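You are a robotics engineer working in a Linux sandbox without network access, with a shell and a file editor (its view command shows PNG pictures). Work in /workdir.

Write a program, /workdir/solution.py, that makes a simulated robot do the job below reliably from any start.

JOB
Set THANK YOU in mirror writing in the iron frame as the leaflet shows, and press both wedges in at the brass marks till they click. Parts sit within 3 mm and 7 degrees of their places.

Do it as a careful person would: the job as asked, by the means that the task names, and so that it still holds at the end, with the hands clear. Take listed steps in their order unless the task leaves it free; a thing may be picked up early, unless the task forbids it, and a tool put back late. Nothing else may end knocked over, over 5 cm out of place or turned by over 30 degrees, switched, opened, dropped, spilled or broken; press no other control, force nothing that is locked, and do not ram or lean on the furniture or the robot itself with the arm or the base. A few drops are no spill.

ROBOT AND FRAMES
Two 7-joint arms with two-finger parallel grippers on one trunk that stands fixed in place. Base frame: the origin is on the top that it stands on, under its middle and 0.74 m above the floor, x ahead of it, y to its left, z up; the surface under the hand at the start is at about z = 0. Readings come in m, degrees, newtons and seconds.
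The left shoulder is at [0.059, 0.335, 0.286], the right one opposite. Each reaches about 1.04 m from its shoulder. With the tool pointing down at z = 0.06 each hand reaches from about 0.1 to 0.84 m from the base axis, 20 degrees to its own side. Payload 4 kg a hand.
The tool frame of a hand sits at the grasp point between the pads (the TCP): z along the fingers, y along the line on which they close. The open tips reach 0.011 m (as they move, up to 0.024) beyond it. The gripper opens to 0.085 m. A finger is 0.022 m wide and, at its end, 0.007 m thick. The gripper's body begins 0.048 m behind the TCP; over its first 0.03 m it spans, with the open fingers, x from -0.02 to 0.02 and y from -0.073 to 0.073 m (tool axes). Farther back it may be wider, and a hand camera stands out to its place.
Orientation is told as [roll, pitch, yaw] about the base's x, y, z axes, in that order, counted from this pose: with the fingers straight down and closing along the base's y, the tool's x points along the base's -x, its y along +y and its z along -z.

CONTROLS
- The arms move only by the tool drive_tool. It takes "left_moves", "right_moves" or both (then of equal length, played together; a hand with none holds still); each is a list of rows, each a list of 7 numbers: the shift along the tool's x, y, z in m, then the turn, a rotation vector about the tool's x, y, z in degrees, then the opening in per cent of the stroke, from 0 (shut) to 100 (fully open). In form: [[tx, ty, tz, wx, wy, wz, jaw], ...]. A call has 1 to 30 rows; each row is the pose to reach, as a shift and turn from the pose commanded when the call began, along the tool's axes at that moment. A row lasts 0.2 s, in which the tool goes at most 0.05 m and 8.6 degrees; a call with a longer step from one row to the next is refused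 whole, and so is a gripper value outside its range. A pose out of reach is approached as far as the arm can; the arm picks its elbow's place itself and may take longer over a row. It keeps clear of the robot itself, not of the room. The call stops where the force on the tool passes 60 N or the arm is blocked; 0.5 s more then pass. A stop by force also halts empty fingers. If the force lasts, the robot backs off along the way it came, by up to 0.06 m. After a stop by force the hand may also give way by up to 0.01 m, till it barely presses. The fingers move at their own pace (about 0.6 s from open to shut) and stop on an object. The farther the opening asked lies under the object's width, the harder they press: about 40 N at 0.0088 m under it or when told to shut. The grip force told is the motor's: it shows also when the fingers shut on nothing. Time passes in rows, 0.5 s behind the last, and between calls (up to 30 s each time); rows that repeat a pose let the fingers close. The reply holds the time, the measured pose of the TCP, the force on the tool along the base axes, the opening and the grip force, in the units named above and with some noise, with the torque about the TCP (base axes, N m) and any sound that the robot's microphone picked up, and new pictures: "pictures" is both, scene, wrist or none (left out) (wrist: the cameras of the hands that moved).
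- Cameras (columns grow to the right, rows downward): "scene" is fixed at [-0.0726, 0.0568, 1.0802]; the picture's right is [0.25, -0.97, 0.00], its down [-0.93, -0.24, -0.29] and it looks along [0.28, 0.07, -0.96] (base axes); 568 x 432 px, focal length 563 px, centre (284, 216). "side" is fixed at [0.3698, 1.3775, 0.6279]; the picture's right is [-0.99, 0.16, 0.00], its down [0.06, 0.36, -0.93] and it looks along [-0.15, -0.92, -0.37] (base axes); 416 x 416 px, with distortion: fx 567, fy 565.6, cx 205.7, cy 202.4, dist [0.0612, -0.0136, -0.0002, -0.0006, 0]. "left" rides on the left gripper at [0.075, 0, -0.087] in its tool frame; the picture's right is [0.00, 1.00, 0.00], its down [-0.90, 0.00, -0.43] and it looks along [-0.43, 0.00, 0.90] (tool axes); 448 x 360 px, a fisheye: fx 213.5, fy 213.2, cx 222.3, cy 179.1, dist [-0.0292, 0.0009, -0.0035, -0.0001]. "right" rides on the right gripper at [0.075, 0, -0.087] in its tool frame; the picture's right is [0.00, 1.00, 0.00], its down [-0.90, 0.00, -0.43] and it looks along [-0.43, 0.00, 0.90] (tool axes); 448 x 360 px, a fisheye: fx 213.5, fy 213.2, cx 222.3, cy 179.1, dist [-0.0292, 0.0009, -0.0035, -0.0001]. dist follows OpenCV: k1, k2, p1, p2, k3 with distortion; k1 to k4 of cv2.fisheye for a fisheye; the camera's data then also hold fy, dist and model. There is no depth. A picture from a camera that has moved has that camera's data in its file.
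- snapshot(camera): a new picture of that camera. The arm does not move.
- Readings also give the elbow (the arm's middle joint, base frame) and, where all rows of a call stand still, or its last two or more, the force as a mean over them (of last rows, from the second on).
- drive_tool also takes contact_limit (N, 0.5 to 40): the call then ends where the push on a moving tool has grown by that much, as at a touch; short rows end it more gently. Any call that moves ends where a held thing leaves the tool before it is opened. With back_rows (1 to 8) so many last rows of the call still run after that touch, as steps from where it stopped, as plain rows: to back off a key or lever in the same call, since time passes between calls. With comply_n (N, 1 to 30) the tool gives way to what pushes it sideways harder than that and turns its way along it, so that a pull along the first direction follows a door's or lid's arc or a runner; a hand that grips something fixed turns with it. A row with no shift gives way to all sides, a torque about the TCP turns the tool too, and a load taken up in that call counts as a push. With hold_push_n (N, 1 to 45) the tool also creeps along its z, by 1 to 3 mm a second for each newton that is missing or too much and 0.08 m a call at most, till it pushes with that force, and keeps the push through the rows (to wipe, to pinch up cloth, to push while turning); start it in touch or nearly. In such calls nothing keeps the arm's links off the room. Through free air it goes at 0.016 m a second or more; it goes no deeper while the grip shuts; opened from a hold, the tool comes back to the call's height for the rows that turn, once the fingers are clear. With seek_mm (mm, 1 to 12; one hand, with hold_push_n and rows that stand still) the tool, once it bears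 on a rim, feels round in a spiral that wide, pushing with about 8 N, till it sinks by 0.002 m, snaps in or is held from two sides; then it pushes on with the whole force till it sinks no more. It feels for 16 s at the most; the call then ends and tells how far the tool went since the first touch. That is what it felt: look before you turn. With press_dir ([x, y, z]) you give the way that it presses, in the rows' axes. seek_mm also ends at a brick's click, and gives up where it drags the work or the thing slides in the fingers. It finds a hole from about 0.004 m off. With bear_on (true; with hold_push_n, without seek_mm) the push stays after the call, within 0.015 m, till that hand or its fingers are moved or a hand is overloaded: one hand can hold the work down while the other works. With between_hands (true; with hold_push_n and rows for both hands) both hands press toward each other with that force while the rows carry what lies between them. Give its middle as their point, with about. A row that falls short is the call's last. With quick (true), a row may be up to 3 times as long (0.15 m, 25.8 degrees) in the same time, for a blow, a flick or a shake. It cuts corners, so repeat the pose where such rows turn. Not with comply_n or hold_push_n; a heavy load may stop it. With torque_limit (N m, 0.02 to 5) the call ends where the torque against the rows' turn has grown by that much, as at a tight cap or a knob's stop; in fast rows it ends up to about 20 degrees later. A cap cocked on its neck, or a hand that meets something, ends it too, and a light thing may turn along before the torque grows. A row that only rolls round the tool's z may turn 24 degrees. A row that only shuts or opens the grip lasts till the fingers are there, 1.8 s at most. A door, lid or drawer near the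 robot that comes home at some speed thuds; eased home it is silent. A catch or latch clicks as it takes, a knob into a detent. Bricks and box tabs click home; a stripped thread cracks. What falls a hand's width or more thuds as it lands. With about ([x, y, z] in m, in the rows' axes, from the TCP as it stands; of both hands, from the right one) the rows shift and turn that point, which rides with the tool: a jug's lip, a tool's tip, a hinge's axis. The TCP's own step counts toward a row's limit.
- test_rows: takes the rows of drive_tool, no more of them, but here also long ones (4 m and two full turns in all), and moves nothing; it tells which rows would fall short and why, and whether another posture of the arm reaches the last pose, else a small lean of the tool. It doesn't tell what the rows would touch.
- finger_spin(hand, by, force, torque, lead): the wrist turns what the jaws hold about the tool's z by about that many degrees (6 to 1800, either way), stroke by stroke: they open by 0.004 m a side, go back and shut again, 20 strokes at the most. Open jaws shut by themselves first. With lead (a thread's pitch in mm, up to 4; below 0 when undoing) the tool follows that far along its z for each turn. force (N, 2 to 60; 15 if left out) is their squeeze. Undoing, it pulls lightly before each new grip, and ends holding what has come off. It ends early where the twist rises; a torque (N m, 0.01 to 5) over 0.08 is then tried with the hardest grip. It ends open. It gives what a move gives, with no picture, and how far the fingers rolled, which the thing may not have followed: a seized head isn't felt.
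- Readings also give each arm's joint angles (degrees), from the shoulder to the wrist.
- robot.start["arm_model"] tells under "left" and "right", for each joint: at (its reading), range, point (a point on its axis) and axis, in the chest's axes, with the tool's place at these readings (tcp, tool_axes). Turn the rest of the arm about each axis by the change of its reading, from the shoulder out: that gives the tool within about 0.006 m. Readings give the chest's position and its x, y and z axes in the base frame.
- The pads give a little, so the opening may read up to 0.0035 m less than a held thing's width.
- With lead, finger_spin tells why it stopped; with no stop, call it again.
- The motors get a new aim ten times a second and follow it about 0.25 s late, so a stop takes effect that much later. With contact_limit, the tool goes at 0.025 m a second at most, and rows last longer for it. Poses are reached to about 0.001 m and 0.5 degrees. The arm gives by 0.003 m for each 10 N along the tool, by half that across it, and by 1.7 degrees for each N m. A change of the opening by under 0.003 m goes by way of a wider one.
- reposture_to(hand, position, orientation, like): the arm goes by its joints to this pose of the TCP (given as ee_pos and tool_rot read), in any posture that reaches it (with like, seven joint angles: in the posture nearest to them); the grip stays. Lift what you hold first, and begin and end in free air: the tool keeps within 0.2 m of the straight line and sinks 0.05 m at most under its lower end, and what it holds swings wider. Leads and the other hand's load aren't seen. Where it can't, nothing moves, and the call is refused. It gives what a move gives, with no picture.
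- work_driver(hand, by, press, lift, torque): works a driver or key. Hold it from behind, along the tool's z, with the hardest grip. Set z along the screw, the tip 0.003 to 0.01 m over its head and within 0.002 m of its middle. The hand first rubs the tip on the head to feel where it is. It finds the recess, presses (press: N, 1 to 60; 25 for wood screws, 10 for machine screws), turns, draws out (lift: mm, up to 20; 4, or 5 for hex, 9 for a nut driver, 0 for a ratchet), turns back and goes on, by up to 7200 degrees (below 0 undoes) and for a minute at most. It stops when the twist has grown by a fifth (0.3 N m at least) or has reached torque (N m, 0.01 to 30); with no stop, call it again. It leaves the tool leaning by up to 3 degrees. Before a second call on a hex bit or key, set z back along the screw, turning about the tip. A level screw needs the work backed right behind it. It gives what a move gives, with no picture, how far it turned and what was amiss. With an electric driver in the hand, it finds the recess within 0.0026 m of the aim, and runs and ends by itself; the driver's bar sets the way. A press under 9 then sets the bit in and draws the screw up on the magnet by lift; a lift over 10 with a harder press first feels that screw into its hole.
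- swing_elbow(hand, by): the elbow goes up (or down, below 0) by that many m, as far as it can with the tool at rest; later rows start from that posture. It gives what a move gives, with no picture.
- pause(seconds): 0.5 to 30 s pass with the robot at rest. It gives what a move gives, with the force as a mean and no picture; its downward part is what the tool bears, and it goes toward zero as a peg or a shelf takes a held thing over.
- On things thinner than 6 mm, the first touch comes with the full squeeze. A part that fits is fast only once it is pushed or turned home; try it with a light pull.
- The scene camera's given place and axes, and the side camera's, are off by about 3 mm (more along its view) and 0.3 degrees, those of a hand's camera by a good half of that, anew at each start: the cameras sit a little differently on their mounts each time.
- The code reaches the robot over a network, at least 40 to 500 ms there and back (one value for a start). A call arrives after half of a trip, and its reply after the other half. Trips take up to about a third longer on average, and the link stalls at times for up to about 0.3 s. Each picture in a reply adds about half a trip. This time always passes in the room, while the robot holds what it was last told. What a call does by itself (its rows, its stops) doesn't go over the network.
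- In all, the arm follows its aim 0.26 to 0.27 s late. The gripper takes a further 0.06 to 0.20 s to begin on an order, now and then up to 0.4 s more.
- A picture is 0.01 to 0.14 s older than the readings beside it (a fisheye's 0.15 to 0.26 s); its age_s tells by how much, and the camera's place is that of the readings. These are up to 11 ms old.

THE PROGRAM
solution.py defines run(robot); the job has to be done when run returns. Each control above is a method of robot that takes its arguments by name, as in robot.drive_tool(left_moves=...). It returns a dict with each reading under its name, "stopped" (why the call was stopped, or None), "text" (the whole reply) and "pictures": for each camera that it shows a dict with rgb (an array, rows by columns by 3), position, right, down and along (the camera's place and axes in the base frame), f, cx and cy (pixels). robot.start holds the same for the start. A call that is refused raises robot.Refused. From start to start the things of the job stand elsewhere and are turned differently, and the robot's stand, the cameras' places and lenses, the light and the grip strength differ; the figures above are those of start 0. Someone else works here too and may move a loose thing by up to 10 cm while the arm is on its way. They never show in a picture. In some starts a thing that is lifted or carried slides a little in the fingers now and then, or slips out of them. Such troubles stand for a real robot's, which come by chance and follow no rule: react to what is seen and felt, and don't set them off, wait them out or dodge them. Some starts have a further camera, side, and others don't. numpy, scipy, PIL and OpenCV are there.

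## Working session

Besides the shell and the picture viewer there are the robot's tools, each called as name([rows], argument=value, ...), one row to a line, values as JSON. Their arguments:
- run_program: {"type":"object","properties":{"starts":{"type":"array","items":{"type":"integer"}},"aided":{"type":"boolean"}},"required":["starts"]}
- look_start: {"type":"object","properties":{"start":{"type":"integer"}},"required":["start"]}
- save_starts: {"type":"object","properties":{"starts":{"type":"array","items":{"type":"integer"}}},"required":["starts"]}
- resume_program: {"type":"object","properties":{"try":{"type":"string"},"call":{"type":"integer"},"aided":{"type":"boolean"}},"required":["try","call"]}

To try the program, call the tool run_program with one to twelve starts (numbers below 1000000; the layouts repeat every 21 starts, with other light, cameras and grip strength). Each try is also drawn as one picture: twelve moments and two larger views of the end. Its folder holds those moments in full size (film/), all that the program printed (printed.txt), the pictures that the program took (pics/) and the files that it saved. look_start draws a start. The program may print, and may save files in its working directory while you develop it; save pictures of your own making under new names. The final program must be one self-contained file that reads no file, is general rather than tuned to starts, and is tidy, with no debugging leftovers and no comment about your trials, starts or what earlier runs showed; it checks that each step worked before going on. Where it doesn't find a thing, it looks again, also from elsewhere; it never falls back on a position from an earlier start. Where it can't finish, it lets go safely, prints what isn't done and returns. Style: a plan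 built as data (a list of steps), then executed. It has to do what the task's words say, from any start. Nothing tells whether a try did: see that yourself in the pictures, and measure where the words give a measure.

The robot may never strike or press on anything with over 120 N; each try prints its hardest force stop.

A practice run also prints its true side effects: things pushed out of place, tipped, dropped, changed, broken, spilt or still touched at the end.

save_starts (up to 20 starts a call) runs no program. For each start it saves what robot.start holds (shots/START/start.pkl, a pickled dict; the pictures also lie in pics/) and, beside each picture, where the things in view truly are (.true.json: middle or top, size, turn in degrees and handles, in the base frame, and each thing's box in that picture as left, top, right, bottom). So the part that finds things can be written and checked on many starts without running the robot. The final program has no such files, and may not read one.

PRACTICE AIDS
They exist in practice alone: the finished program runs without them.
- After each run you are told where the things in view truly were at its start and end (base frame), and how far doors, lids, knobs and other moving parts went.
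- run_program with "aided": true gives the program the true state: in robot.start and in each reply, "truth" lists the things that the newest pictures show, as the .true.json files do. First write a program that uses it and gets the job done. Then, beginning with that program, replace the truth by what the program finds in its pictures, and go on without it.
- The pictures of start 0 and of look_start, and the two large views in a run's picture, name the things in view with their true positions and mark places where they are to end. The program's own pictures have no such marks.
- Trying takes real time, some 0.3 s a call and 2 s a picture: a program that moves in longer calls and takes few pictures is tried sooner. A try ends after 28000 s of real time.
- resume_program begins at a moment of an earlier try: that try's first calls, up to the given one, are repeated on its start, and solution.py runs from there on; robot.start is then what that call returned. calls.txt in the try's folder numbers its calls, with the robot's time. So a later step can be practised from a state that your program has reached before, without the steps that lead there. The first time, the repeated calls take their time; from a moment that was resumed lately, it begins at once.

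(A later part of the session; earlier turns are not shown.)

run_program(starts=[14], aided=true)

```text
start 14: the program ran to its end; ended at 619 s after 330 calls; force stops 0; side effects: none; picture: runs/010_start14/film.png
truly, at the start (base frame, m): letter t block middle [0.328, 0.061, 0.021], turned -46.0 degrees; letter h block middle [0.265, -0.083, 0.021], turned -152.0 degrees; letter a block middle [0.495, -0.088, 0.021], turned -144.0 degrees; letter n block middle [0.6, -0.367, 0.012], turned 27.0 degrees; letter k block middle [0.252, 0.116, 0.021], turned -19.0 degrees; spacing bar middle [0.19, -0.309, 0.007], turned -155.0 degrees; heart block middle [0.322, -0.279, 0.012], turned 42.0 degrees; letter y block middle [0.46, -0.422, 0.016], turned 160.0 degrees; letter o block middle [0.267, 0.064, 0.021], turned -105.0 degrees; letter u block middle [0.175, 0.086, 0.021], turned 106.0 degrees; heart block middle [0.563, -0.303, 0.021], turned 131.0 degrees; spacing bar middle [0.606, -0.244, 0.016], turned 156.0 degrees; brass wedge middle [0.31, -0.003, 0.023], turned 157.0 degrees; brass wedge middle [0.416, -0.064, 0.023], turned 7.0 degrees; type setting leaflet middle [0.555, 0.043, 0.133], turned -46.0 degrees; letter r block middle [0.473, -0.356, 0.021], turned -45.0 degrees
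truly, at the end (base frame, m): letter t block middle [0.398, -0.146, 0.026], turned -45.0 degrees; letter h block middle [0.383, -0.131, 0.026], turned 135.0 degrees; letter a block middle [0.367, -0.115, 0.026], turned -45.0 degrees; letter n block middle [0.351, -0.1, 0.026], turned 135.0 degrees; letter k block middle [0.335, -0.084, 0.026], turned -45.0 degrees; spacing bar middle [0.352, -0.129, 0.02], turned -45.0 degrees; heart block middle [0.307, -0.112, 0.026], turned -45.0 degrees; letter y block middle [0.46, -0.422, 0.016], turned 160.0 degrees; letter o block middle [0.267, 0.065, 0.021], turned -105.0 degrees; letter u block middle [0.175, 0.086, 0.021], turned 106.0 degrees; heart block middle [0.563, -0.302, 0.021], turned 131.0 degrees; spacing bar middle [0.606, -0.244, 0.016], turned 156.0 degrees; brass wedge middle [0.31, -0.003, 0.023], turned 156.0 degrees; brass wedge middle [0.416, -0.064, 0.023], turned 7.0 degrees; iron type frame middle [0.346, -0.136, 0.017], turned -45.0 degrees; type board middle [0.36, -0.122, 0.009], turned -45.0 degrees
179 set block (N at -22, 30 mm): the fingers shut to 0 mm on the block
200 set block (N at -22, 30 mm): the block is not as it was seen
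289 set block (A at 0, 30 mm): the left hand did not get to its goal (stopped in row 1 (left hand): the held thing left the tool; the commanded pose is now the measured one)
619 set block (heart at -44, -7 mm): the heart is not in its place
{trouble}")
    ~~~~~^^^^^^^^^^^^^^^^^^^^^^
  File "/workdir/dev/trace_.py", line 97, in say
    if count[0]>=CFG.get('troubles',10) and 'not done' not in a[0]: raise Guard('troubles')
                                                                    ^^^^^^^^^^^^^^^^^^^^^^^
trace_.Guard: troubles

real 425 views 59
```

```bash
cd /workdir; ls runs/010_start14; awk '/carry_out set block \(N/,/carry_out set block \(H/' runs/010_start14/dev.txt | cut -c1-190 | grep -v 'look =' | head -120
```

```text
calls.txt
dev.txt
film
film.png
log.pkl
pics
printed.txt
solution.py
state_0_57.pkl
state_1_79.pkl
state_2_135.pkl
state_3_208.pkl
state_4_230.pkl
state_5_253.pkl
state_6_304.pkl
 162.8 > carry_out set block (N at -22, 30 mm)
 162.8   setting_hold <N [343.6, 16.7, 11.5] yaw72.9 t0 m0.22 l0.46> = <right w25 g6 a[0.0, 0.0, -1.0] p[4.0, 0.0, 26.0] ->[-21.9, 29.7, 25.3]> (0.0s)
 162.8 > take <N [343.6, 16.7, 11.5] yaw72.9 t0 m0.22 l0.46> <right w25 g6 a[0.0, 0.0, -1.0] p[4.0, 0.0, 26.0] ->[-21.9, 29.7, 25.3]>
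 167.6     #80 drive r n17 c [345.6, 17.8, 91.4] w85.3 F[-0.3, -0.8, -0.3]  
 168.8   refit <N [343.6, 16.7, 11.5] yaw72.9 t0 m0.22 l0.46> v20 = <N [342.8, 16.8, 11.5] yaw73.4 t0 m0.13 l0.46> (0.0s)
 168.8   read block  [13, 14, 15, 16, 20] <N [343.1, 16.7, 11.5] yaw73.3 t0 m0.18 l0.80> (0.2s)
 168.8   refit <N [343.6, 16.7, 11.5] yaw72.9 t0 m0.22 l0.46> v20 = <N [342.8, 16.8, 11.5] yaw73.4 t0 m0.13 l0.46> (0.0s)
 171.5     #83 drive r n3 c [343.3, 20.3, 67.2] w37.5 F[0.4, 0.4, 0.2]  
 173.6     #84 drive r n6 c4 [343.5, 20.0, 41.6] w37.5 F[-0.6, 0.4, -0.1]  
 174.8     #85 drive r n2 c4 [344.0, 20.1, 37.2] w37.5 F[-0.4, 0.1, 0.1]  
 176.3     #86 drive r n1 c [343.9, 20.0, 37.0] w0.2 F[0.1, -0.5, -0.1]  
 177.7     #87 drive r n1 c [343.9, 20.0, 37.0] w36.6 F[0.1, 0.4, 0.0]  
 179.3     #88 drive r n4 c [344.2, 20.8, 92.4] w36.6 F[-0.1, 0.4, -0.7]  
 179.3 !! set block (N at -22, 30 mm): the fingers shut to 0 mm on the block
 179.3 > recover
 180.5     #89 drive r n2 c [344.3, 20.9, 99.6] w36.6 F[0.1, 0.3, -0.9]  
 180.5 > inspect <N [342.8, 16.8, 11.5] yaw73.4 t0 m0.13 l0.00>
 181.9     #90 swing r n0 c [344.2, 20.9, 99.7] w36.6 F[-0.3, -0.0, 0.7]  {'right hand out of reach, approached as far as the arm can': 'row 1'}
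 183.5     #91 drive r n4 c [337.7, -5.2, 89.1] w85.0 F[0.4, 0.1, 0.2]  
 189.9     #94 drive r n19 c [342.0, 17.6, 92.0] w85.0 F[-0.4, 0.4, -0.3]  
 191.2   read block thorough [21, 22] <T [342.1, 16.5, 12.5] yaw49.5 t90 m202.94 l0.01> (1.9s)
 191.2 > search [342.8, 16.8, 11.5]
 195.8     #97 swing r n0 c [342.0, 17.6, 91.6] w85.0 F[0.1, -0.4, 0.2]  {'right hand out of reach, approached as far as the arm can': 'row 1'}
 198.8     #98 drive r n11 c [315.2, 9.3, 153.0] w85.0 F[0.1, 0.0, 0.0]  
 200.1   discover = [<K [335.1, -34.7, 11.5] yaw-104.3 t0 m0.46 l0.14>] (0.1s)
 200.1   search = True (4.8s)
 200.1 !! set block (N at -22, 30 mm): the block is not as it was seen
 200.1 > recover
 202.0     #101 drive r n2 c [315.2, 9.1, 157.9] w85.0 F[-0.6, 0.7, -0.1]  
 202.0 > inspect <Y [285.1, -122.9, 11.5] yaw-156.8 t0 m0.30 l0.10>
 204.2     #102 drive r n7 c [266.2, -134.8, 88.9] w85.0 F[-0.4, 0.9, 0.4]  
 210.6     #105 drive r n19 c [284.4, -121.7, 91.8] w85.0 F[-0.2, -1.1, 0.4]  
 211.9   read block thorough [24, 25] <Y [283.3, -120.0, 16.4] yaw-155.7 t26 lean m0.07 l3.53> (2.0s)
 211.9   inspect = <Y [283.3, -120.0, 16.4] yaw-155.7 t26 lean m0.07 l3.53> (8.1s)
 211.9 > inspect <K [335.1, -34.7, 11.5] yaw-104.3 t0 m0.46 l0.14>
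 217.1     #108 drive r n9 c [318.7, -19.1, 89.2] w85.0 F[0.6, -0.2, -0.7]  
 224.3     #111 drive r n23 c [336.7, -35.6, 92.1] w85.0 F[0.8, -0.1, -0.7]  
 225.6   read block thorough [26, 27] <N [335.2, -34.9, 11.5] yaw-107.5 t0 m0.14 l1.21> (1.4s)
 225.6   inspect = <N [335.2, -34.9, 11.5] yaw-107.5 t0 m0.14 l1.21> (9.2s)
 225.6   setting_hold <N [335.2, -34.9, 11.5] yaw-107.5 t0 m0.14 l1.21> = <right w25 g6 a[0.0, 0.0, -1.0] p[4.0, 0.0, 26.0] ->[-21.9, 29.7, 25.3]> (0.0s)
 225.6 > take <N [335.2, -34.9, 11.5] yaw-107.5 t0 m0.14 l1.21> <right w25 g6 a[0.0, 0.0, -1.0] p[4.0, 0.0, 26.0] ->[-21.9, 29.7, 25.3]>
 229.9     #114 drive r n8 c [334.5, -38.3, 91.6] w85.0 F[1.3, -0.4, -0.1]  
 231.2   refit <N [335.2, -34.9, 11.5] yaw-107.5 t0 m0.14 l1.21> v28 = <N [335.0, -35.6, 11.5] yaw-106.1 t0 m0.12 l1.21> (0.0s)
 233.2     #117 drive r n3 c [333.8, -39.2, 67.2] w36.5 F[0.3, 1.1, -0.3]  
 235.2     #118 drive r n6 c4 [333.9, -39.0, 41.5] w36.5 F[0.7, -0.3, -0.7]  
 236.4     #119 drive r n2 c4 [333.9, -38.8, 37.2] w36.5 F[-0.0, 0.3, 0.0]  
 237.8     #120 drive r n1 c [334.0, -38.9, 37.4] w25.2 F[0.8, 0.0, 0.9]  
 239.4     #121 drive r n4 c [333.7, -38.2, 92.7] w25.2 F[-0.3, -0.8, 0.4]  
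 243.6     #122 drive r n17 c [-18.3, 28.3, 91.4] w25.0 F[0.4, 0.4, -0.3]  
 244.9   grip [1.1, 0.0, -0.4] [0.0, 0.6, 0.0]
 246.8     #125 drive r n2 c [-13.6, 27.9, 77.7] w25.0 F[0.8, 0.5, -0.2]  
 249.4     #126 drive r n9 c3 [-14.6, 27.7, 53.1] w25.0 F[0.4, 0.1, 0.7]  
 251.3     #127 drive r n6 c2 [-14.1, 29.6, 53.2] w25.0 F[-0.7, -0.7, -0.1] TOUCH 5  {'stopped in row 5 (right hand)': "the force on the tool changed by as much as was asked; the commanded p
 253.8     #128 drive r n9 c3 [-17.7, 29.6, 53.3] w25.0 F[-0.5, 0.2, -0.1] TOUCH 8  {'stopped in row 8 (right hand)': "the force on the tool changed by as much as was asked; the commanded po
 255.1     #129 drive r n6 c3 [-17.7, 29.6, 53.1] w25.0 F[0.8, -0.5, -0.6] TOUCH 3  {'stopped in row 3 (right hand)': "the force on the tool changed by as much as was asked; the commanded po
 256.5     #130 drive r n1 c [-17.9, 29.6, 53.3] w28.7 F[0.3, 0.1, 0.6]  
 258.1     #131 drive r n4 c [-18.3, 29.3, 65.3] w28.7 F[0.1, 0.6, 0.1]  
 259.7     #132 drive r n4 c [-17.7, 29.2, 108.1] w28.7 F[-0.3, -0.0, 0.2]  
 259.7   let_go = <N [-22.0, 29.6, 27.5] yaw-0.1 t0 m0.00 l0.00> (2.0s)
 261.3     #133 drive r n1 c [-17.9, 29.3, 107.7] w85.3 F[-0.1, 0.1, 0.2]  
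 262.6   refit <N [-21.9, 29.7, 25.3] yaw-0.0 t0 m0.00 l0.00> v30 = <N [-20.9, 29.3, 25.3] yaw-0.6 t0 m0.19 l0.00> (0.0s)
 262.6   carry_out = True (61.6s)
 262.6 > carry_out set block (A at 0, 30 mm)
 262.6   setting_hold <A [71.5, 140.5, 20.5] yaw-99.4 t0 m0.11 l1.06> = <left w25 g6 a[0.0, 0.0, -1.0] p[4.0, 0.0, 26.0] ->[0.1, 29.7, 25.3]> (0.0s)
 262.6 > take <A [71.5, 140.5, 20.5] yaw-99.4 t0 m0.11 l1.06> <left w25 g6 a[0.0, 0.0, -1.0] p[4.0, 0.0, 26.0] ->[0.1, 29.7, 25.3]>
 262.6 > park right
 264.9     #136 swing r n0 c [-18.0, 29.3, 107.7] w85.3 F[-0.1, 0.4, 0.6]  {'right hand out of reach, approached as far as the arm can': 'row 1'}
 271.2     #137 drive r n27 c [254.6, -366.4, 567.7] w85.3 F[-0.6, -0.3, -0.9]  
 275.9     #138 drive l n19 c [70.4, 136.1, 101.3] w85.4 F[0.5, 0.2, -0.6]  
 277.2   refit <A [71.5, 140.5, 20.5] yaw-99.4 t0 m0.11 l1.06> v31 = <A [71.3, 140.5, 20.5] yaw-99.1 t0 m0.09 l1.06> (0.0s)
 277.2   read block  [13, 14, 15, 16, 31] <A [71.5, 140.6, 20.5] yaw-98.7 t0 m0.10 l1.53> (0.2s)
 277.2   refit <A [71.5, 140.5, 20.5] yaw-99.4 t0 m0.11 l1.06> v31 = <A [71.3, 140.5, 20.5] yaw-99.1 t0 m0.09 l1.06> (0.0s)
 279.9     #141 drive l n3 c [70.4, 137.3, 75.1] w37.2 F[-0.1, 0.4, 0.1]  
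 281.7     #142 drive l n5 c4 [70.7, 138.2, 50.7] w37.2 F[-0.3, 0.1, 0.3]  
 283.0     #143 drive l n2 c4 [71.3, 136.6, 46.4] w37.2 F[-0.1, 0.4, -0.9]  
 284.4     #144 drive l n1 c [71.3, 136.8, 46.5] w25.3 F[-0.2, -0.5, -0.3]  
 286.0     #145 drive l n4 c [70.8, 136.4, 102.8] w11.9 F[0.1, -0.4, 0.1]  
 287.7     #146 swing l n0 c [71.1, 136.0, 102.2] w0.0 F[0.3, -0.4, -0.2]  {'left hand out of reach, approached as far as the arm can': 'row 1'}
 288.7     #147 drive l n16 c [70.7, 136.2, 102.2] w0.0 F[0.3, 0.8, -0.8] stopped in row 1 (left hand): the held thing left the tool; the commanded pose is now the measured one {'stopped in 
 288.7 !! set block (A at 0, 30 mm): the left hand did not get to its goal (stopped in row 1 (left hand): the held thing left the tool; the commanded pose is now the measured one)
 288.7 > recover
 289.9     #148 drive l n2 c [70.9, 137.0, 107.2] w0.0 F[0.2, -0.1, 0.4]  
 289.9 > search [70.7, 136.2, 102.2]
 291.7     #149 drive l n4 c [69.9, 162.9, 153.0] w84.8 F[-1.3, 0.3, -0.9]  
 292.9   discover = [<O [66.4, 119.3, 20.5] yaw82.4 t180 m0.06 l6.61>] (0.1s)
 292.9   search = True (2.6s)
 292.9 > inspect <O [66.4, 119.3, 20.5] yaw82.4 t180 m0.06 l6.61>
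 296.2     #152 drive l n9 c [80.5, 134.0, 98.4] w84.8 F[0.0, -0.6, 0.3]  
 297.5 > park left
 303.7     #155 drive l n24 c [-241.0, 262.8, 570.1] w84.8 F[1.1, 0.6, 0.2]  
 308.7     #156 drive r n20 c [64.2, 118.0, 100.9] w85.3 F[-0.2, 0.1, 1.1]  
 310.0   read block thorough [33, 34] <A [65.9, 118.2, 20.5] yaw0.0 t90 m0.03 l1.04> (1.3s)
 310.0   inspect = <A [65.9, 118.2, 20.5] yaw0.0 t90 m0.03 l1.04> (10.7s)
 310.0   turning_hold <A [65.9, 118.2, 20.5] yaw0.0 t90 m0.03 l1.04> = <left w25 g6 a[0.71, 0.0, -0.71] p[-27.0, 0.0, 16.0] ->[135.0, -20.0, 20.5]> (2.7s)
 310.0 > take <A [65.9, 118.2, 20.5] yaw0.0 t90 m0.03 l1.04> <left w25 g6 a[0.71, 0.0, -0.71] p[-27.0, 0.0, 16.0] ->[135.0, -20.0, 20.5]>
 310.0 > park right
 319.3     #159 drive r n20 c [257.5, -366.6, 568.5] w85.3 F[-0.5, 0.1, 0.0]  
 323.5     #160 drive l n17 c [64.5, 101.8, 103.1] w84.8 F[-0.4, 0.1, -0.3]  
 324.8   refit <A [65.9, 118.2, 20.5] yaw0.0 t90 m0.03 l1.04> v35 = <A [65.9, 117.4, 20.5] yaw0.0 t90 m0.02 l1.04> (0.0s)
 326.7     #163 drive l n3 c [62.5, 100.6, 77.9] w37.0 F[-0.1, -0.0, -0.9]  
 328.5     #164 drive l n5 c4 [65.2, 101.0, 52.7] w37.0 F[0.1, 0.3, 0.2]  
 329.7     #165 drive l n2 c4 [63.5, 100.9, 48.2] w37.0 F[-0.3, 0.4, 0.3]  
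 331.1     #166 drive l n1 c [63.5, 100.9, 48.2] w25.0 F[0.2, 0.6, -0.5]  
 332.7     #167 drive l n4 c [62.3, 101.7, 103.6] w25.0 F[-0.1, 0.3, 0.4]  
 332.7 > put_down [135.0, -20.0, 20.5]
 338.4     #168 drive l n24 c [135.6, 8.2, 80.8] w25.0 F[-0.5, -0.6, -0.2]  
 339.7   grip [0.0, 0.0, 0.0] [0.0, 0.0, 0.0]
 341.4     #171 drive l n2 c [135.3, 8.1, 67.4] w25.0 F[0.1, 0.5, -0.3]  
 343.4     #172 drive l n6 c3 [134.5, 7.2, 41.1] w25.0 F[-0.0, 0.1, 0.0]  
 345.4     #173 drive l n10 c2 [134.6, 7.0, 38.7] w25.0 F[0.3, -0.3, 1.2] TOUCH 6  {'stopped in row 6 (left hand)': "the force on the tool changed by as much as was asked; the commanded pose
 346.6     #174 drive l n1 c [134.6, 7.1, 38.6] w37.6 F[0.2, 0.1, 0.1]  
 348.3     #175 drive l n4 c [134.4, 7.2, 50.2] w37.6 F[-0.1, -0.3, -0.1]  
 349.9     #176 drive l n4 c [134.1, 7.8, 93.5] w37.6 F[-0.1, -0.4, 0.8]  
 349.9   let_go = <A [134.6, -20.7, 22.1] yaw-90.0 t0 m0.00 l0.00> (2.4s)
 351.3     #177 drive l n1 c [134.3, 7.9, 93.1] w85.0 F[-0.6, -0.1, 1.1]  
 352.6   read block  [37] None (0.0s)
 352.6 > inspect <A [134.6, -20.7, 22.1] yaw-90.0 t0 m0.00 l0.00>
 354.9     #180 swing l n0 c [134.1, 7.7, 93.8] w84.8 F[0.1, 0.2, -0.6]  {'left hand out of reach, approached as far as the arm can': 'row 1'}
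 358.5     #181 drive l n13 c [99.1, -58.4, 84.9] w85.3 F[-0.2, 0.2, 0.5]  
 363.6     #184 drive l n12 c [134.9, -21.0, 103.3] w85.3 F[-0.2, 0.4, 0.8]  
```

```bash
cd /workdir && awk '/carry_out close row/,0' runs/010_start14/dev.txt | cut -c1-170 | grep -v 'look =\|refit.*refit' | head -130
```

```text
 442.1 > carry_out close row (T at 44, 30 mm)
 442.1   setting_hold <T [-151.9, 126.1, 20.5] yaw-0.0 t0 m0.11 l1.65> = <left w25 g6 a[0.0, 0.0, -1.0] p[4.0, 0.0, 26.0] ->[43.6, 29.7, 25.3]> (0.0s)
 442.1 > take <T [-151.9, 126.1, 20.5] yaw-0.0 t0 m0.11 l1.65> <left w25 g6 a[0.0, 0.0, -1.0] p[4.0, 0.0, 26.0] ->[43.6, 29.7, 25.3]>
 444.9     #231 drive l n7 c [-148.8, 126.5, 101.1] w85.2 F[0.4, 0.1, 0.9]  
 446.2   refit <T [-151.9, 126.1, 20.5] yaw-0.0 t0 m0.11 l1.65> v46 = <T [-152.7, 126.6, 20.5] yaw-1.9 t0 m0.08 l1.65> (0.0s)
 446.2   read block  [13, 14, 15, 16, 46] <T [-152.5, 126.5, 20.5] yaw-1.4 t0 m0.12 l1.59> (0.2s)
 446.2   refit <T [-151.9, 126.1, 20.5] yaw-0.0 t0 m0.11 l1.65> v46 = <T [-152.7, 126.6, 20.5] yaw-1.9 t0 m0.08 l1.65> (0.0s)
 448.9     #234 drive l n3 c [-149.3, 125.8, 76.3] w37.3 F[0.1, -1.0, -0.6]  
 450.9     #235 drive l n6 c4 [-149.4, 126.6, 51.1] w37.3 F[-0.3, 0.4, 0.2]  
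 453.1     #236 drive l n3 c4 [-148.5, 126.1, 46.0] w37.3 F[-0.4, -0.1, -0.1]  
 455.1     #237 drive l n1 c [-149.0, 126.3, 46.1] w25.1 F[0.6, 0.5, -0.2]  
 456.7     #238 drive l n4 c [-149.1, 126.0, 101.4] w25.1 F[0.6, 0.0, 0.6]  
 459.1     #239 drive l n8 c [47.4, 29.7, 89.7] w25.1 F[0.6, -0.2, -1.0]  
 460.4   grip [-1.0, 0.0, -0.6] [0.0, 2.2, 0.0]
 462.2     #242 drive l n2 c [53.1, 28.8, 78.1] w25.1 F[-0.0, 1.0, 0.3]  
 464.0     #243 drive l n5 c3 [54.5, 27.6, 64.8] w25.1 F[-0.1, -0.5, 0.0]  
 466.4     #244 drive l n8 c4 [48.4, 27.7, 66.1] w25.1 F[3.6, -1.0, 0.0]  
 467.6     #245 drive l n2 c [48.0, 27.8, 66.5] w25.1 F[4.0, -0.3, 0.1]  
 472.6     #246 drive l n21 c10 [48.2, 27.8, 51.0] w25.1 F[2.3, 0.0, 7.4]  
 474.0     #247 drive l n3 c3 [48.2, 28.3, 51.0] w25.1 F[1.6, -2.1, 6.8]  
 475.8     #248 drive l n1 c [48.4, 28.6, 51.2] w29.0 F[0.9, -0.2, -1.1]  
 477.4     #249 drive l n4 c [45.8, 30.5, 57.4] w29.0 F[0.3, 0.4, -0.5]  
 479.0     #250 drive l n4 c [46.1, 31.1, 100.2] w29.0 F[0.4, 0.0, 0.7]  
 479.0   let_go = <T [42.8, 28.1, 26.1] yaw0.0 t1 m0.00 l0.00> (3.2s)
 480.6     #251 drive l n1 c [45.7, 30.8, 99.8] w85.3 F[0.8, 0.4, -0.4]  
 481.9   refit <T [43.6, 29.7, 25.3] yaw-0.0 t0 m0.00 l0.00> v48 = <T [42.9, 29.7, 25.3] yaw0.4 t0 m0.07 l0.00> (0.0s)
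 481.9   carry_out = True (31.4s)
 481.9 > carry_out set bar (bar at 0, 11 mm)
 481.9   setting_hold <bar [12.0, -233.3, 7.0] yaw-109.8 t0 m0.14 l0.98> = None (0.0s)
 481.9   setting_hold <bar [12.0, -233.3, 7.0] yaw-109.8 t0 m0.14 l0.98> = None (0.0s)
 481.9   turning_hold <bar [12.0, -233.3, 7.0] yaw-109.8 t0 m0.14 l0.98> = <left w12 g6 a[0.26, 0.0, -0.97] p[-6.0, 0.0, 21.0] ->[-30.0, -170.0, 7.0]> (0.9s)
 481.9 > take <bar [12.0, -233.3, 7.0] yaw-109.8 t0 m0.14 l0.98> <left w12 g6 a[0.26, 0.0, -0.97] p[-6.0, 0.0, 21.0] ->[-30.0, -170.0, 7.0]>
 486.7     #254 drive l n12 c [12.1, -226.9, 83.2] w85.3 F[-0.6, 1.0, -0.5]  
 488.0   refit <bar [12.0, -233.3, 7.0] yaw-109.8 t0 m0.14 l0.98> v49 = <bar [12.8, -231.8, 7.0] yaw-109.9 t0 m0.11 l0.98> (0.0s)
 488.0   read bar  [13, 14, 15, 16, 49] <bar [12.8, -232.2, 7.0] yaw-109.7 t0 m0.10 l0.99> (0.4s)
 488.0   refit <bar [12.0, -233.3, 7.0] yaw-109.8 t0 m0.14 l0.98> v49 = <bar [12.8, -231.8, 7.0] yaw-109.9 t0 m0.11 l0.98> (0.0s)
 490.4     #257 drive l n3 c [15.7, -226.5, 57.6] w24.0 F[-0.3, -0.3, 0.1]  
 492.2     #258 drive l n5 c4 [14.4, -226.2, 33.0] w24.0 F[-1.0, 0.6, -0.1]  
 493.4     #259 drive l n2 c4 [15.5, -226.9, 28.1] w24.0 F[-0.4, -0.1, -0.4]  
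 494.8     #260 drive l n1 c [15.5, -227.0, 28.3] w12.0 F[0.6, -0.1, 0.1]  
 496.5     #261 drive l n4 c [15.5, -226.9, 83.3] w12.0 F[-0.1, 0.2, 0.0]  
 496.5 > put_down [-30.0, -170.0, 7.0]
 498.9     #262 drive l n8 c [-25.7, -166.3, 73.4] w12.0 F[0.2, 0.6, 0.0]  
 500.2   grip [-2.6, 0.0, 3.3] [-0.0, -0.5, 0.0]
 502.0     #265 drive l n2 c [-22.4, -166.4, 60.8] w12.0 F[0.8, -0.1, -1.1]  
 504.1     #266 drive l n6 c3 [-22.8, -165.8, 34.2] w12.0 F[-0.2, 0.4, -0.5]  
 506.9     #267 drive l n9 c2 [-22.1, -165.8, 28.7] w12.0 F[-0.1, 0.1, 0.6] TOUCH 9  {'stopped in row 9 (left hand)': "the force on the tool changed by as much as was ask
 508.6     #268 drive l n1 c [-22.1, -165.8, 28.7] w23.5 F[0.4, -0.1, 0.4]  
 510.2     #269 drive l n4 c [-22.0, -166.2, 40.7] w23.5 F[0.5, 0.1, -0.4]  
 511.8     #270 drive l n4 c [-21.9, -166.3, 84.1] w23.5 F[0.4, -0.1, -0.3]  
 511.8   let_go = <bar [-29.4, -170.0, 4.8] yaw-150.0 t0 m0.00 l0.00> (2.6s)
 513.4     #271 drive l n1 c [-22.2, -166.3, 83.3] w85.3 F[0.0, -0.1, -0.2]  
 514.7   read bar  [51] <bar [-27.6, -169.0, 7.0] yaw-149.9 t0 m0.09 l1.10> (0.3s)
 514.7   setting_hold <bar [-27.6, -169.0, 7.0] yaw-149.9 t0 m0.09 l1.10> = <left w12 g6 a[0.0, 0.0, -1.0] p[0.0, 0.0, 23.0] ->[0.0, 11.2, 20.8]> (0.0s)
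 514.7 > take <bar [-27.6, -169.0, 7.0] yaw-149.9 t0 m0.09 l1.10> <left w12 g6 a[0.0, 0.0, -1.0] p[0.0, 0.0, 23.0] ->[0.0, 11.2, 20.8]>
 522.9     #274 drive l n30 c [-39.2, -161.5, 196.1] w85.3 F[0.3, -0.6, -0.6]  
 525.1     #275 drive l n7 c [-27.2, -168.6, 85.8] w85.3 F[0.2, -0.4, 0.2]  
 526.4   refit <bar [-27.6, -169.0, 7.0] yaw-149.9 t0 m0.09 l1.10> v52 = <bar [-26.7, -168.9, 7.0] yaw-150.0 t0 m0.04 l1.10> (0.0s)
 526.4   read bar  [51, 52] <bar [-27.4, -169.2, 7.0] yaw-149.8 t0 m0.07 l1.93> (0.3s)
 526.4   refit <bar [-27.6, -169.0, 7.0] yaw-149.9 t0 m0.09 l1.10> v52 = <bar [-26.7, -168.9, 7.0] yaw-150.0 t0 m0.04 l1.10> (0.0s)
 528.6     #278 drive l n3 c [-27.8, -168.6, 59.5] w24.1 F[-0.3, 0.3, 0.4]  
 530.5     #279 drive l n5 c4 [-25.7, -169.2, 36.1] w24.1 F[0.3, -0.1, 0.3]  
 531.9     #280 drive l n3 c4 [-26.5, -169.2, 31.3] w24.1 F[0.1, 0.5, -0.7]  
 533.1     #281 drive l n1 c [-26.5, -169.2, 31.4] w11.8 F[-0.2, 0.4, 0.7]  
 534.7     #282 drive l n4 c [-26.8, -168.8, 86.1] w11.8 F[0.3, -0.3, -0.6]  
 536.4     #283 swing l n0 c [-26.7, -168.8, 85.6] w11.8 F[0.1, 0.6, -0.7]  {'left hand out of reach, approached as far as the arm can': 'row 1'}
 542.0     #284 drive l n23 c [-1.0, -6.8, 89.8] w11.8 F[-0.2, 1.5, 0.3]  
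 543.2   grip [0.0, 0.0, 0.0] [0.0, 0.0, 0.0]
 545.2     #287 drive l n3 c [0.4, -6.7, 73.2] w11.8 F[-0.8, -0.1, -0.8]  
 547.4     #288 drive l n7 c3 [-0.5, -7.7, 54.8] w11.8 F[-0.3, -0.0, 0.0]  
 549.7     #289 drive l n8 c2 [-4.2, -7.5, 55.1] w11.8 F[0.7, -0.3, 1.3] TOUCH 8  {'stopped in row 8 (left hand)': "the force on the tool changed by as much as was asked;
 552.7     #290 drive l n11 c3 [-1.0, -6.9, 49.4] w11.8 F[1.9, -0.2, 1.2]  
 554.4     #291 drive l n8 c3 [-1.2, -6.9, 46.6] w11.8 F[2.2, -0.1, -0.8] TOUCH 5  {'stopped in row 5 (left hand)': "the force on the tool changed by as much as was asked
 555.6     #292 drive l n1 c [-1.6, -7.0, 46.9] w16.1 F[-0.1, 0.3, 1.1]  
 557.2     #293 drive l n4 c [-1.6, -7.0, 59.2] w16.1 F[-0.1, 0.4, 0.5]  
 558.4     #294 drive l n2 c [-1.4, -7.0, 67.8] w16.1 F[0.8, -0.2, 0.9]  
 558.4   let_go = <bar [-1.2, -6.9, 22.2] yaw-0.1 t0 m0.00 l0.00> (2.5s)
 559.8     #295 drive l n2 c [-0.5, -22.3, 69.1] w0.0 F[-0.4, 0.2, -1.1]  
 561.0     #296 drive l n2 c [0.3, -22.6, 55.2] w0.0 F[-0.2, -0.1, -0.3]  
 563.4     #297 drive l n8 c2 [0.2, -22.9, 46.6] w0.0 F[0.1, 0.1, -0.1]  
 568.0     #298 drive l n19 c8 [0.3, -3.1, 46.8] w0.0 F[0.3, 0.4, -0.7]  
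 570.2     #299 drive l n7 c8 [0.4, -0.2, 47.3] w0.0 F[0.5, -3.9, 0.2]  
 571.4     #300 drive l n2 c [0.2, -0.4, 48.8] w0.0 F[-0.1, -2.5, -0.7]  
 573.0     #301 drive l n4 c [-0.2, 0.3, 99.5] w0.0 F[-0.4, -0.9, 0.1]  
 574.8     #302 drive l n1 c [-0.5, 0.3, 99.2] w84.7 F[-0.1, -0.1, 0.2]  
 576.1   refit <bar [0.0, 11.2, 20.8] yaw-0.0 t0 m0.00 l0.00> v54 = <bar [0.2, 8.9, 20.8] yaw0.1 t0 m0.20 l0.00> (0.0s)
 576.1   carry_out = True (63.9s)
 576.1 > carry_out set block (heart at -44, -7 mm)
 576.1   setting_hold <heart [84.7, -117.1, 11.5] yaw88.2 t0 m0.08 l1.30> = <left w25 g6 a[0.0, 0.0, -1.0] p[4.0, 0.0, 28.0] ->[-44.4, -7.3, 25.3]> (0.0s)
 576.1 > take <heart [84.7, -117.1, 11.5] yaw88.2 t0 m0.08 l1.30> <left w25 g6 a[0.0, 0.0, -1.0] p[4.0, 0.0, 28.0] ->[-44.4, -7.3, 25.3]>
 580.3     #305 drive l n14 c [85.6, -114.1, 94.8] w84.7 F[0.6, -0.3, 0.7]  
 581.6   refit <heart [84.7, -117.1, 11.5] yaw88.2 t0 m0.08 l1.30> v55 = <heart [84.8, -117.2, 11.5] yaw87.8 t0 m0.04 l1.30> (0.0s)
 581.6   read block  [13, 14, 15, 16, 55] <heart [84.9, -117.1, 11.5] yaw88.3 t0 m0.05 l2.52> (0.3s)
 581.6   refit <heart [84.7, -117.1, 11.5] yaw88.2 t0 m0.08 l1.30> v55 = <heart [84.8, -117.2, 11.5] yaw87.8 t0 m0.04 l1.30> (0.0s)
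 584.3     #308 drive l n3 c [84.3, -113.6, 69.5] w37.1 F[-0.1, 0.1, 0.1]  
 586.1     #309 drive l n5 c4 [85.1, -113.3, 44.2] w37.1 F[-0.4, -1.3, 0.3]  
 587.4     #310 drive l n2 c4 [85.6, -114.3, 40.2] w37.1 F[-1.1, 0.5, 0.6]  
 588.8     #311 drive l n1 c [85.5, -113.8, 40.0] w24.9 F[0.1, 0.1, 1.2]  
 590.4     #312 drive l n4 c [84.3, -113.2, 95.0] w24.9 F[0.3, -0.1, -0.9]  
 592.1     #313 swing l n0 c [84.5, -113.3, 94.7] w24.9 F[-0.3, 0.1, -0.8]  {'left hand out of reach, approached as far as the arm can': 'row 1'}
 595.9     #314 drive l n14 c [-41.6, -8.9, 94.4] w24.9 F[-0.1, -0.3, -0.7]  
 597.2   grip [0.0, 0.0, 0.0] [0.0, 0.0, 0.0]
 599.1     #317 drive l n2 c [-36.8, -9.1, 81.8] w24.9 F[0.6, -0.5, 0.6]  
 601.7     #318 drive l n9 c3 [-37.2, -10.7, 56.3] w24.9 F[-0.7, 0.1, 0.4]  
 603.4     #319 drive l n6 c2 [-37.1, -9.2, 56.7] w24.9 F[-0.6, -1.2, 0.5] TOUCH 5  {'stopped in row 5 (left hand)': "the force on the tool changed by as much as was aske
 606.0     #320 drive l n9 c3 [-41.8, -9.1, 56.2] w24.9 F[1.6, -0.3, 0.6] TOUCH 9  {'stopped in row 9 (left hand)': "the force on the tool changed by as much as was asked
 607.7     #321 drive l n6 c3 [-41.9, -9.3, 54.0] w24.9 F[0.4, 0.1, 0.8] TOUCH 5  {'stopped in row 5 (left hand)': "the force on the tool changed by as much as was asked;
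 609.1     #322 drive l n1 c [-42.1, -9.2, 53.8] w28.8 F[-1.1, 0.1, -0.4]  
 610.7     #323 drive l n4 c [-41.7, -9.3, 66.5] w28.8 F[0.3, -0.3, -0.3]  
 612.4     #324 drive l n4 c [-41.6, -9.1, 109.0] w28.8 F[0.2, -0.4, -0.4]  
 612.4   let_go = <heart [-45.2, -9.4, 25.5] yaw0.1 t0 m0.00 l0.00> (2.3s)
 614.0     #325 drive l n1 c [-41.7, -9.1, 108.9] w85.1 F[0.5, -0.6, -0.5]  
 615.2   refit <heart [-44.4, -7.3, 25.3] yaw-0.0 t0 m0.00 l0.00> v57 = <heart [-45.2, -10.9, 25.3] yaw-0.4 t0 m0.08 l0.00> (0.0s)
 615.2 > search [-44.4, -7.3, 25.3]
 617.5     #328 drive l n4 c [-71.6, -7.8, 154.1] w85.1 F[0.5, 0.9, 0.3]  
 618.7   discover = [<heart [-44.8, -11.1, 25.3] yaw0.1 t0 m0.06 l2.93>] (0.1s)
 618.7   search = True (2.4s)
 618.7 !! set block (heart at -44, -7 mm): the heart is not in its place
 618.7 Traceback (most recent call last):
  File "/workdir/dev/core.py", line 1869, in carry_out
    self.check(step, getattr(self, step.action)(step, goal))
    ~~~~~~~~~~^^^^^^^^^^^^^^^^^^^^^^^^^^^^^^^^^^^^^^^^^^^^^^
  File "/workdir/dev/core.py", line 1847, in check
    raise Trouble(f"the {step.name} is not in its place")
core.Trouble: the heart is not in its place

During handling of the above exception, another exception occurred:

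Traceback (most recent call last):
  File "/workdir/dev/trace_.py", line 106, in run
```

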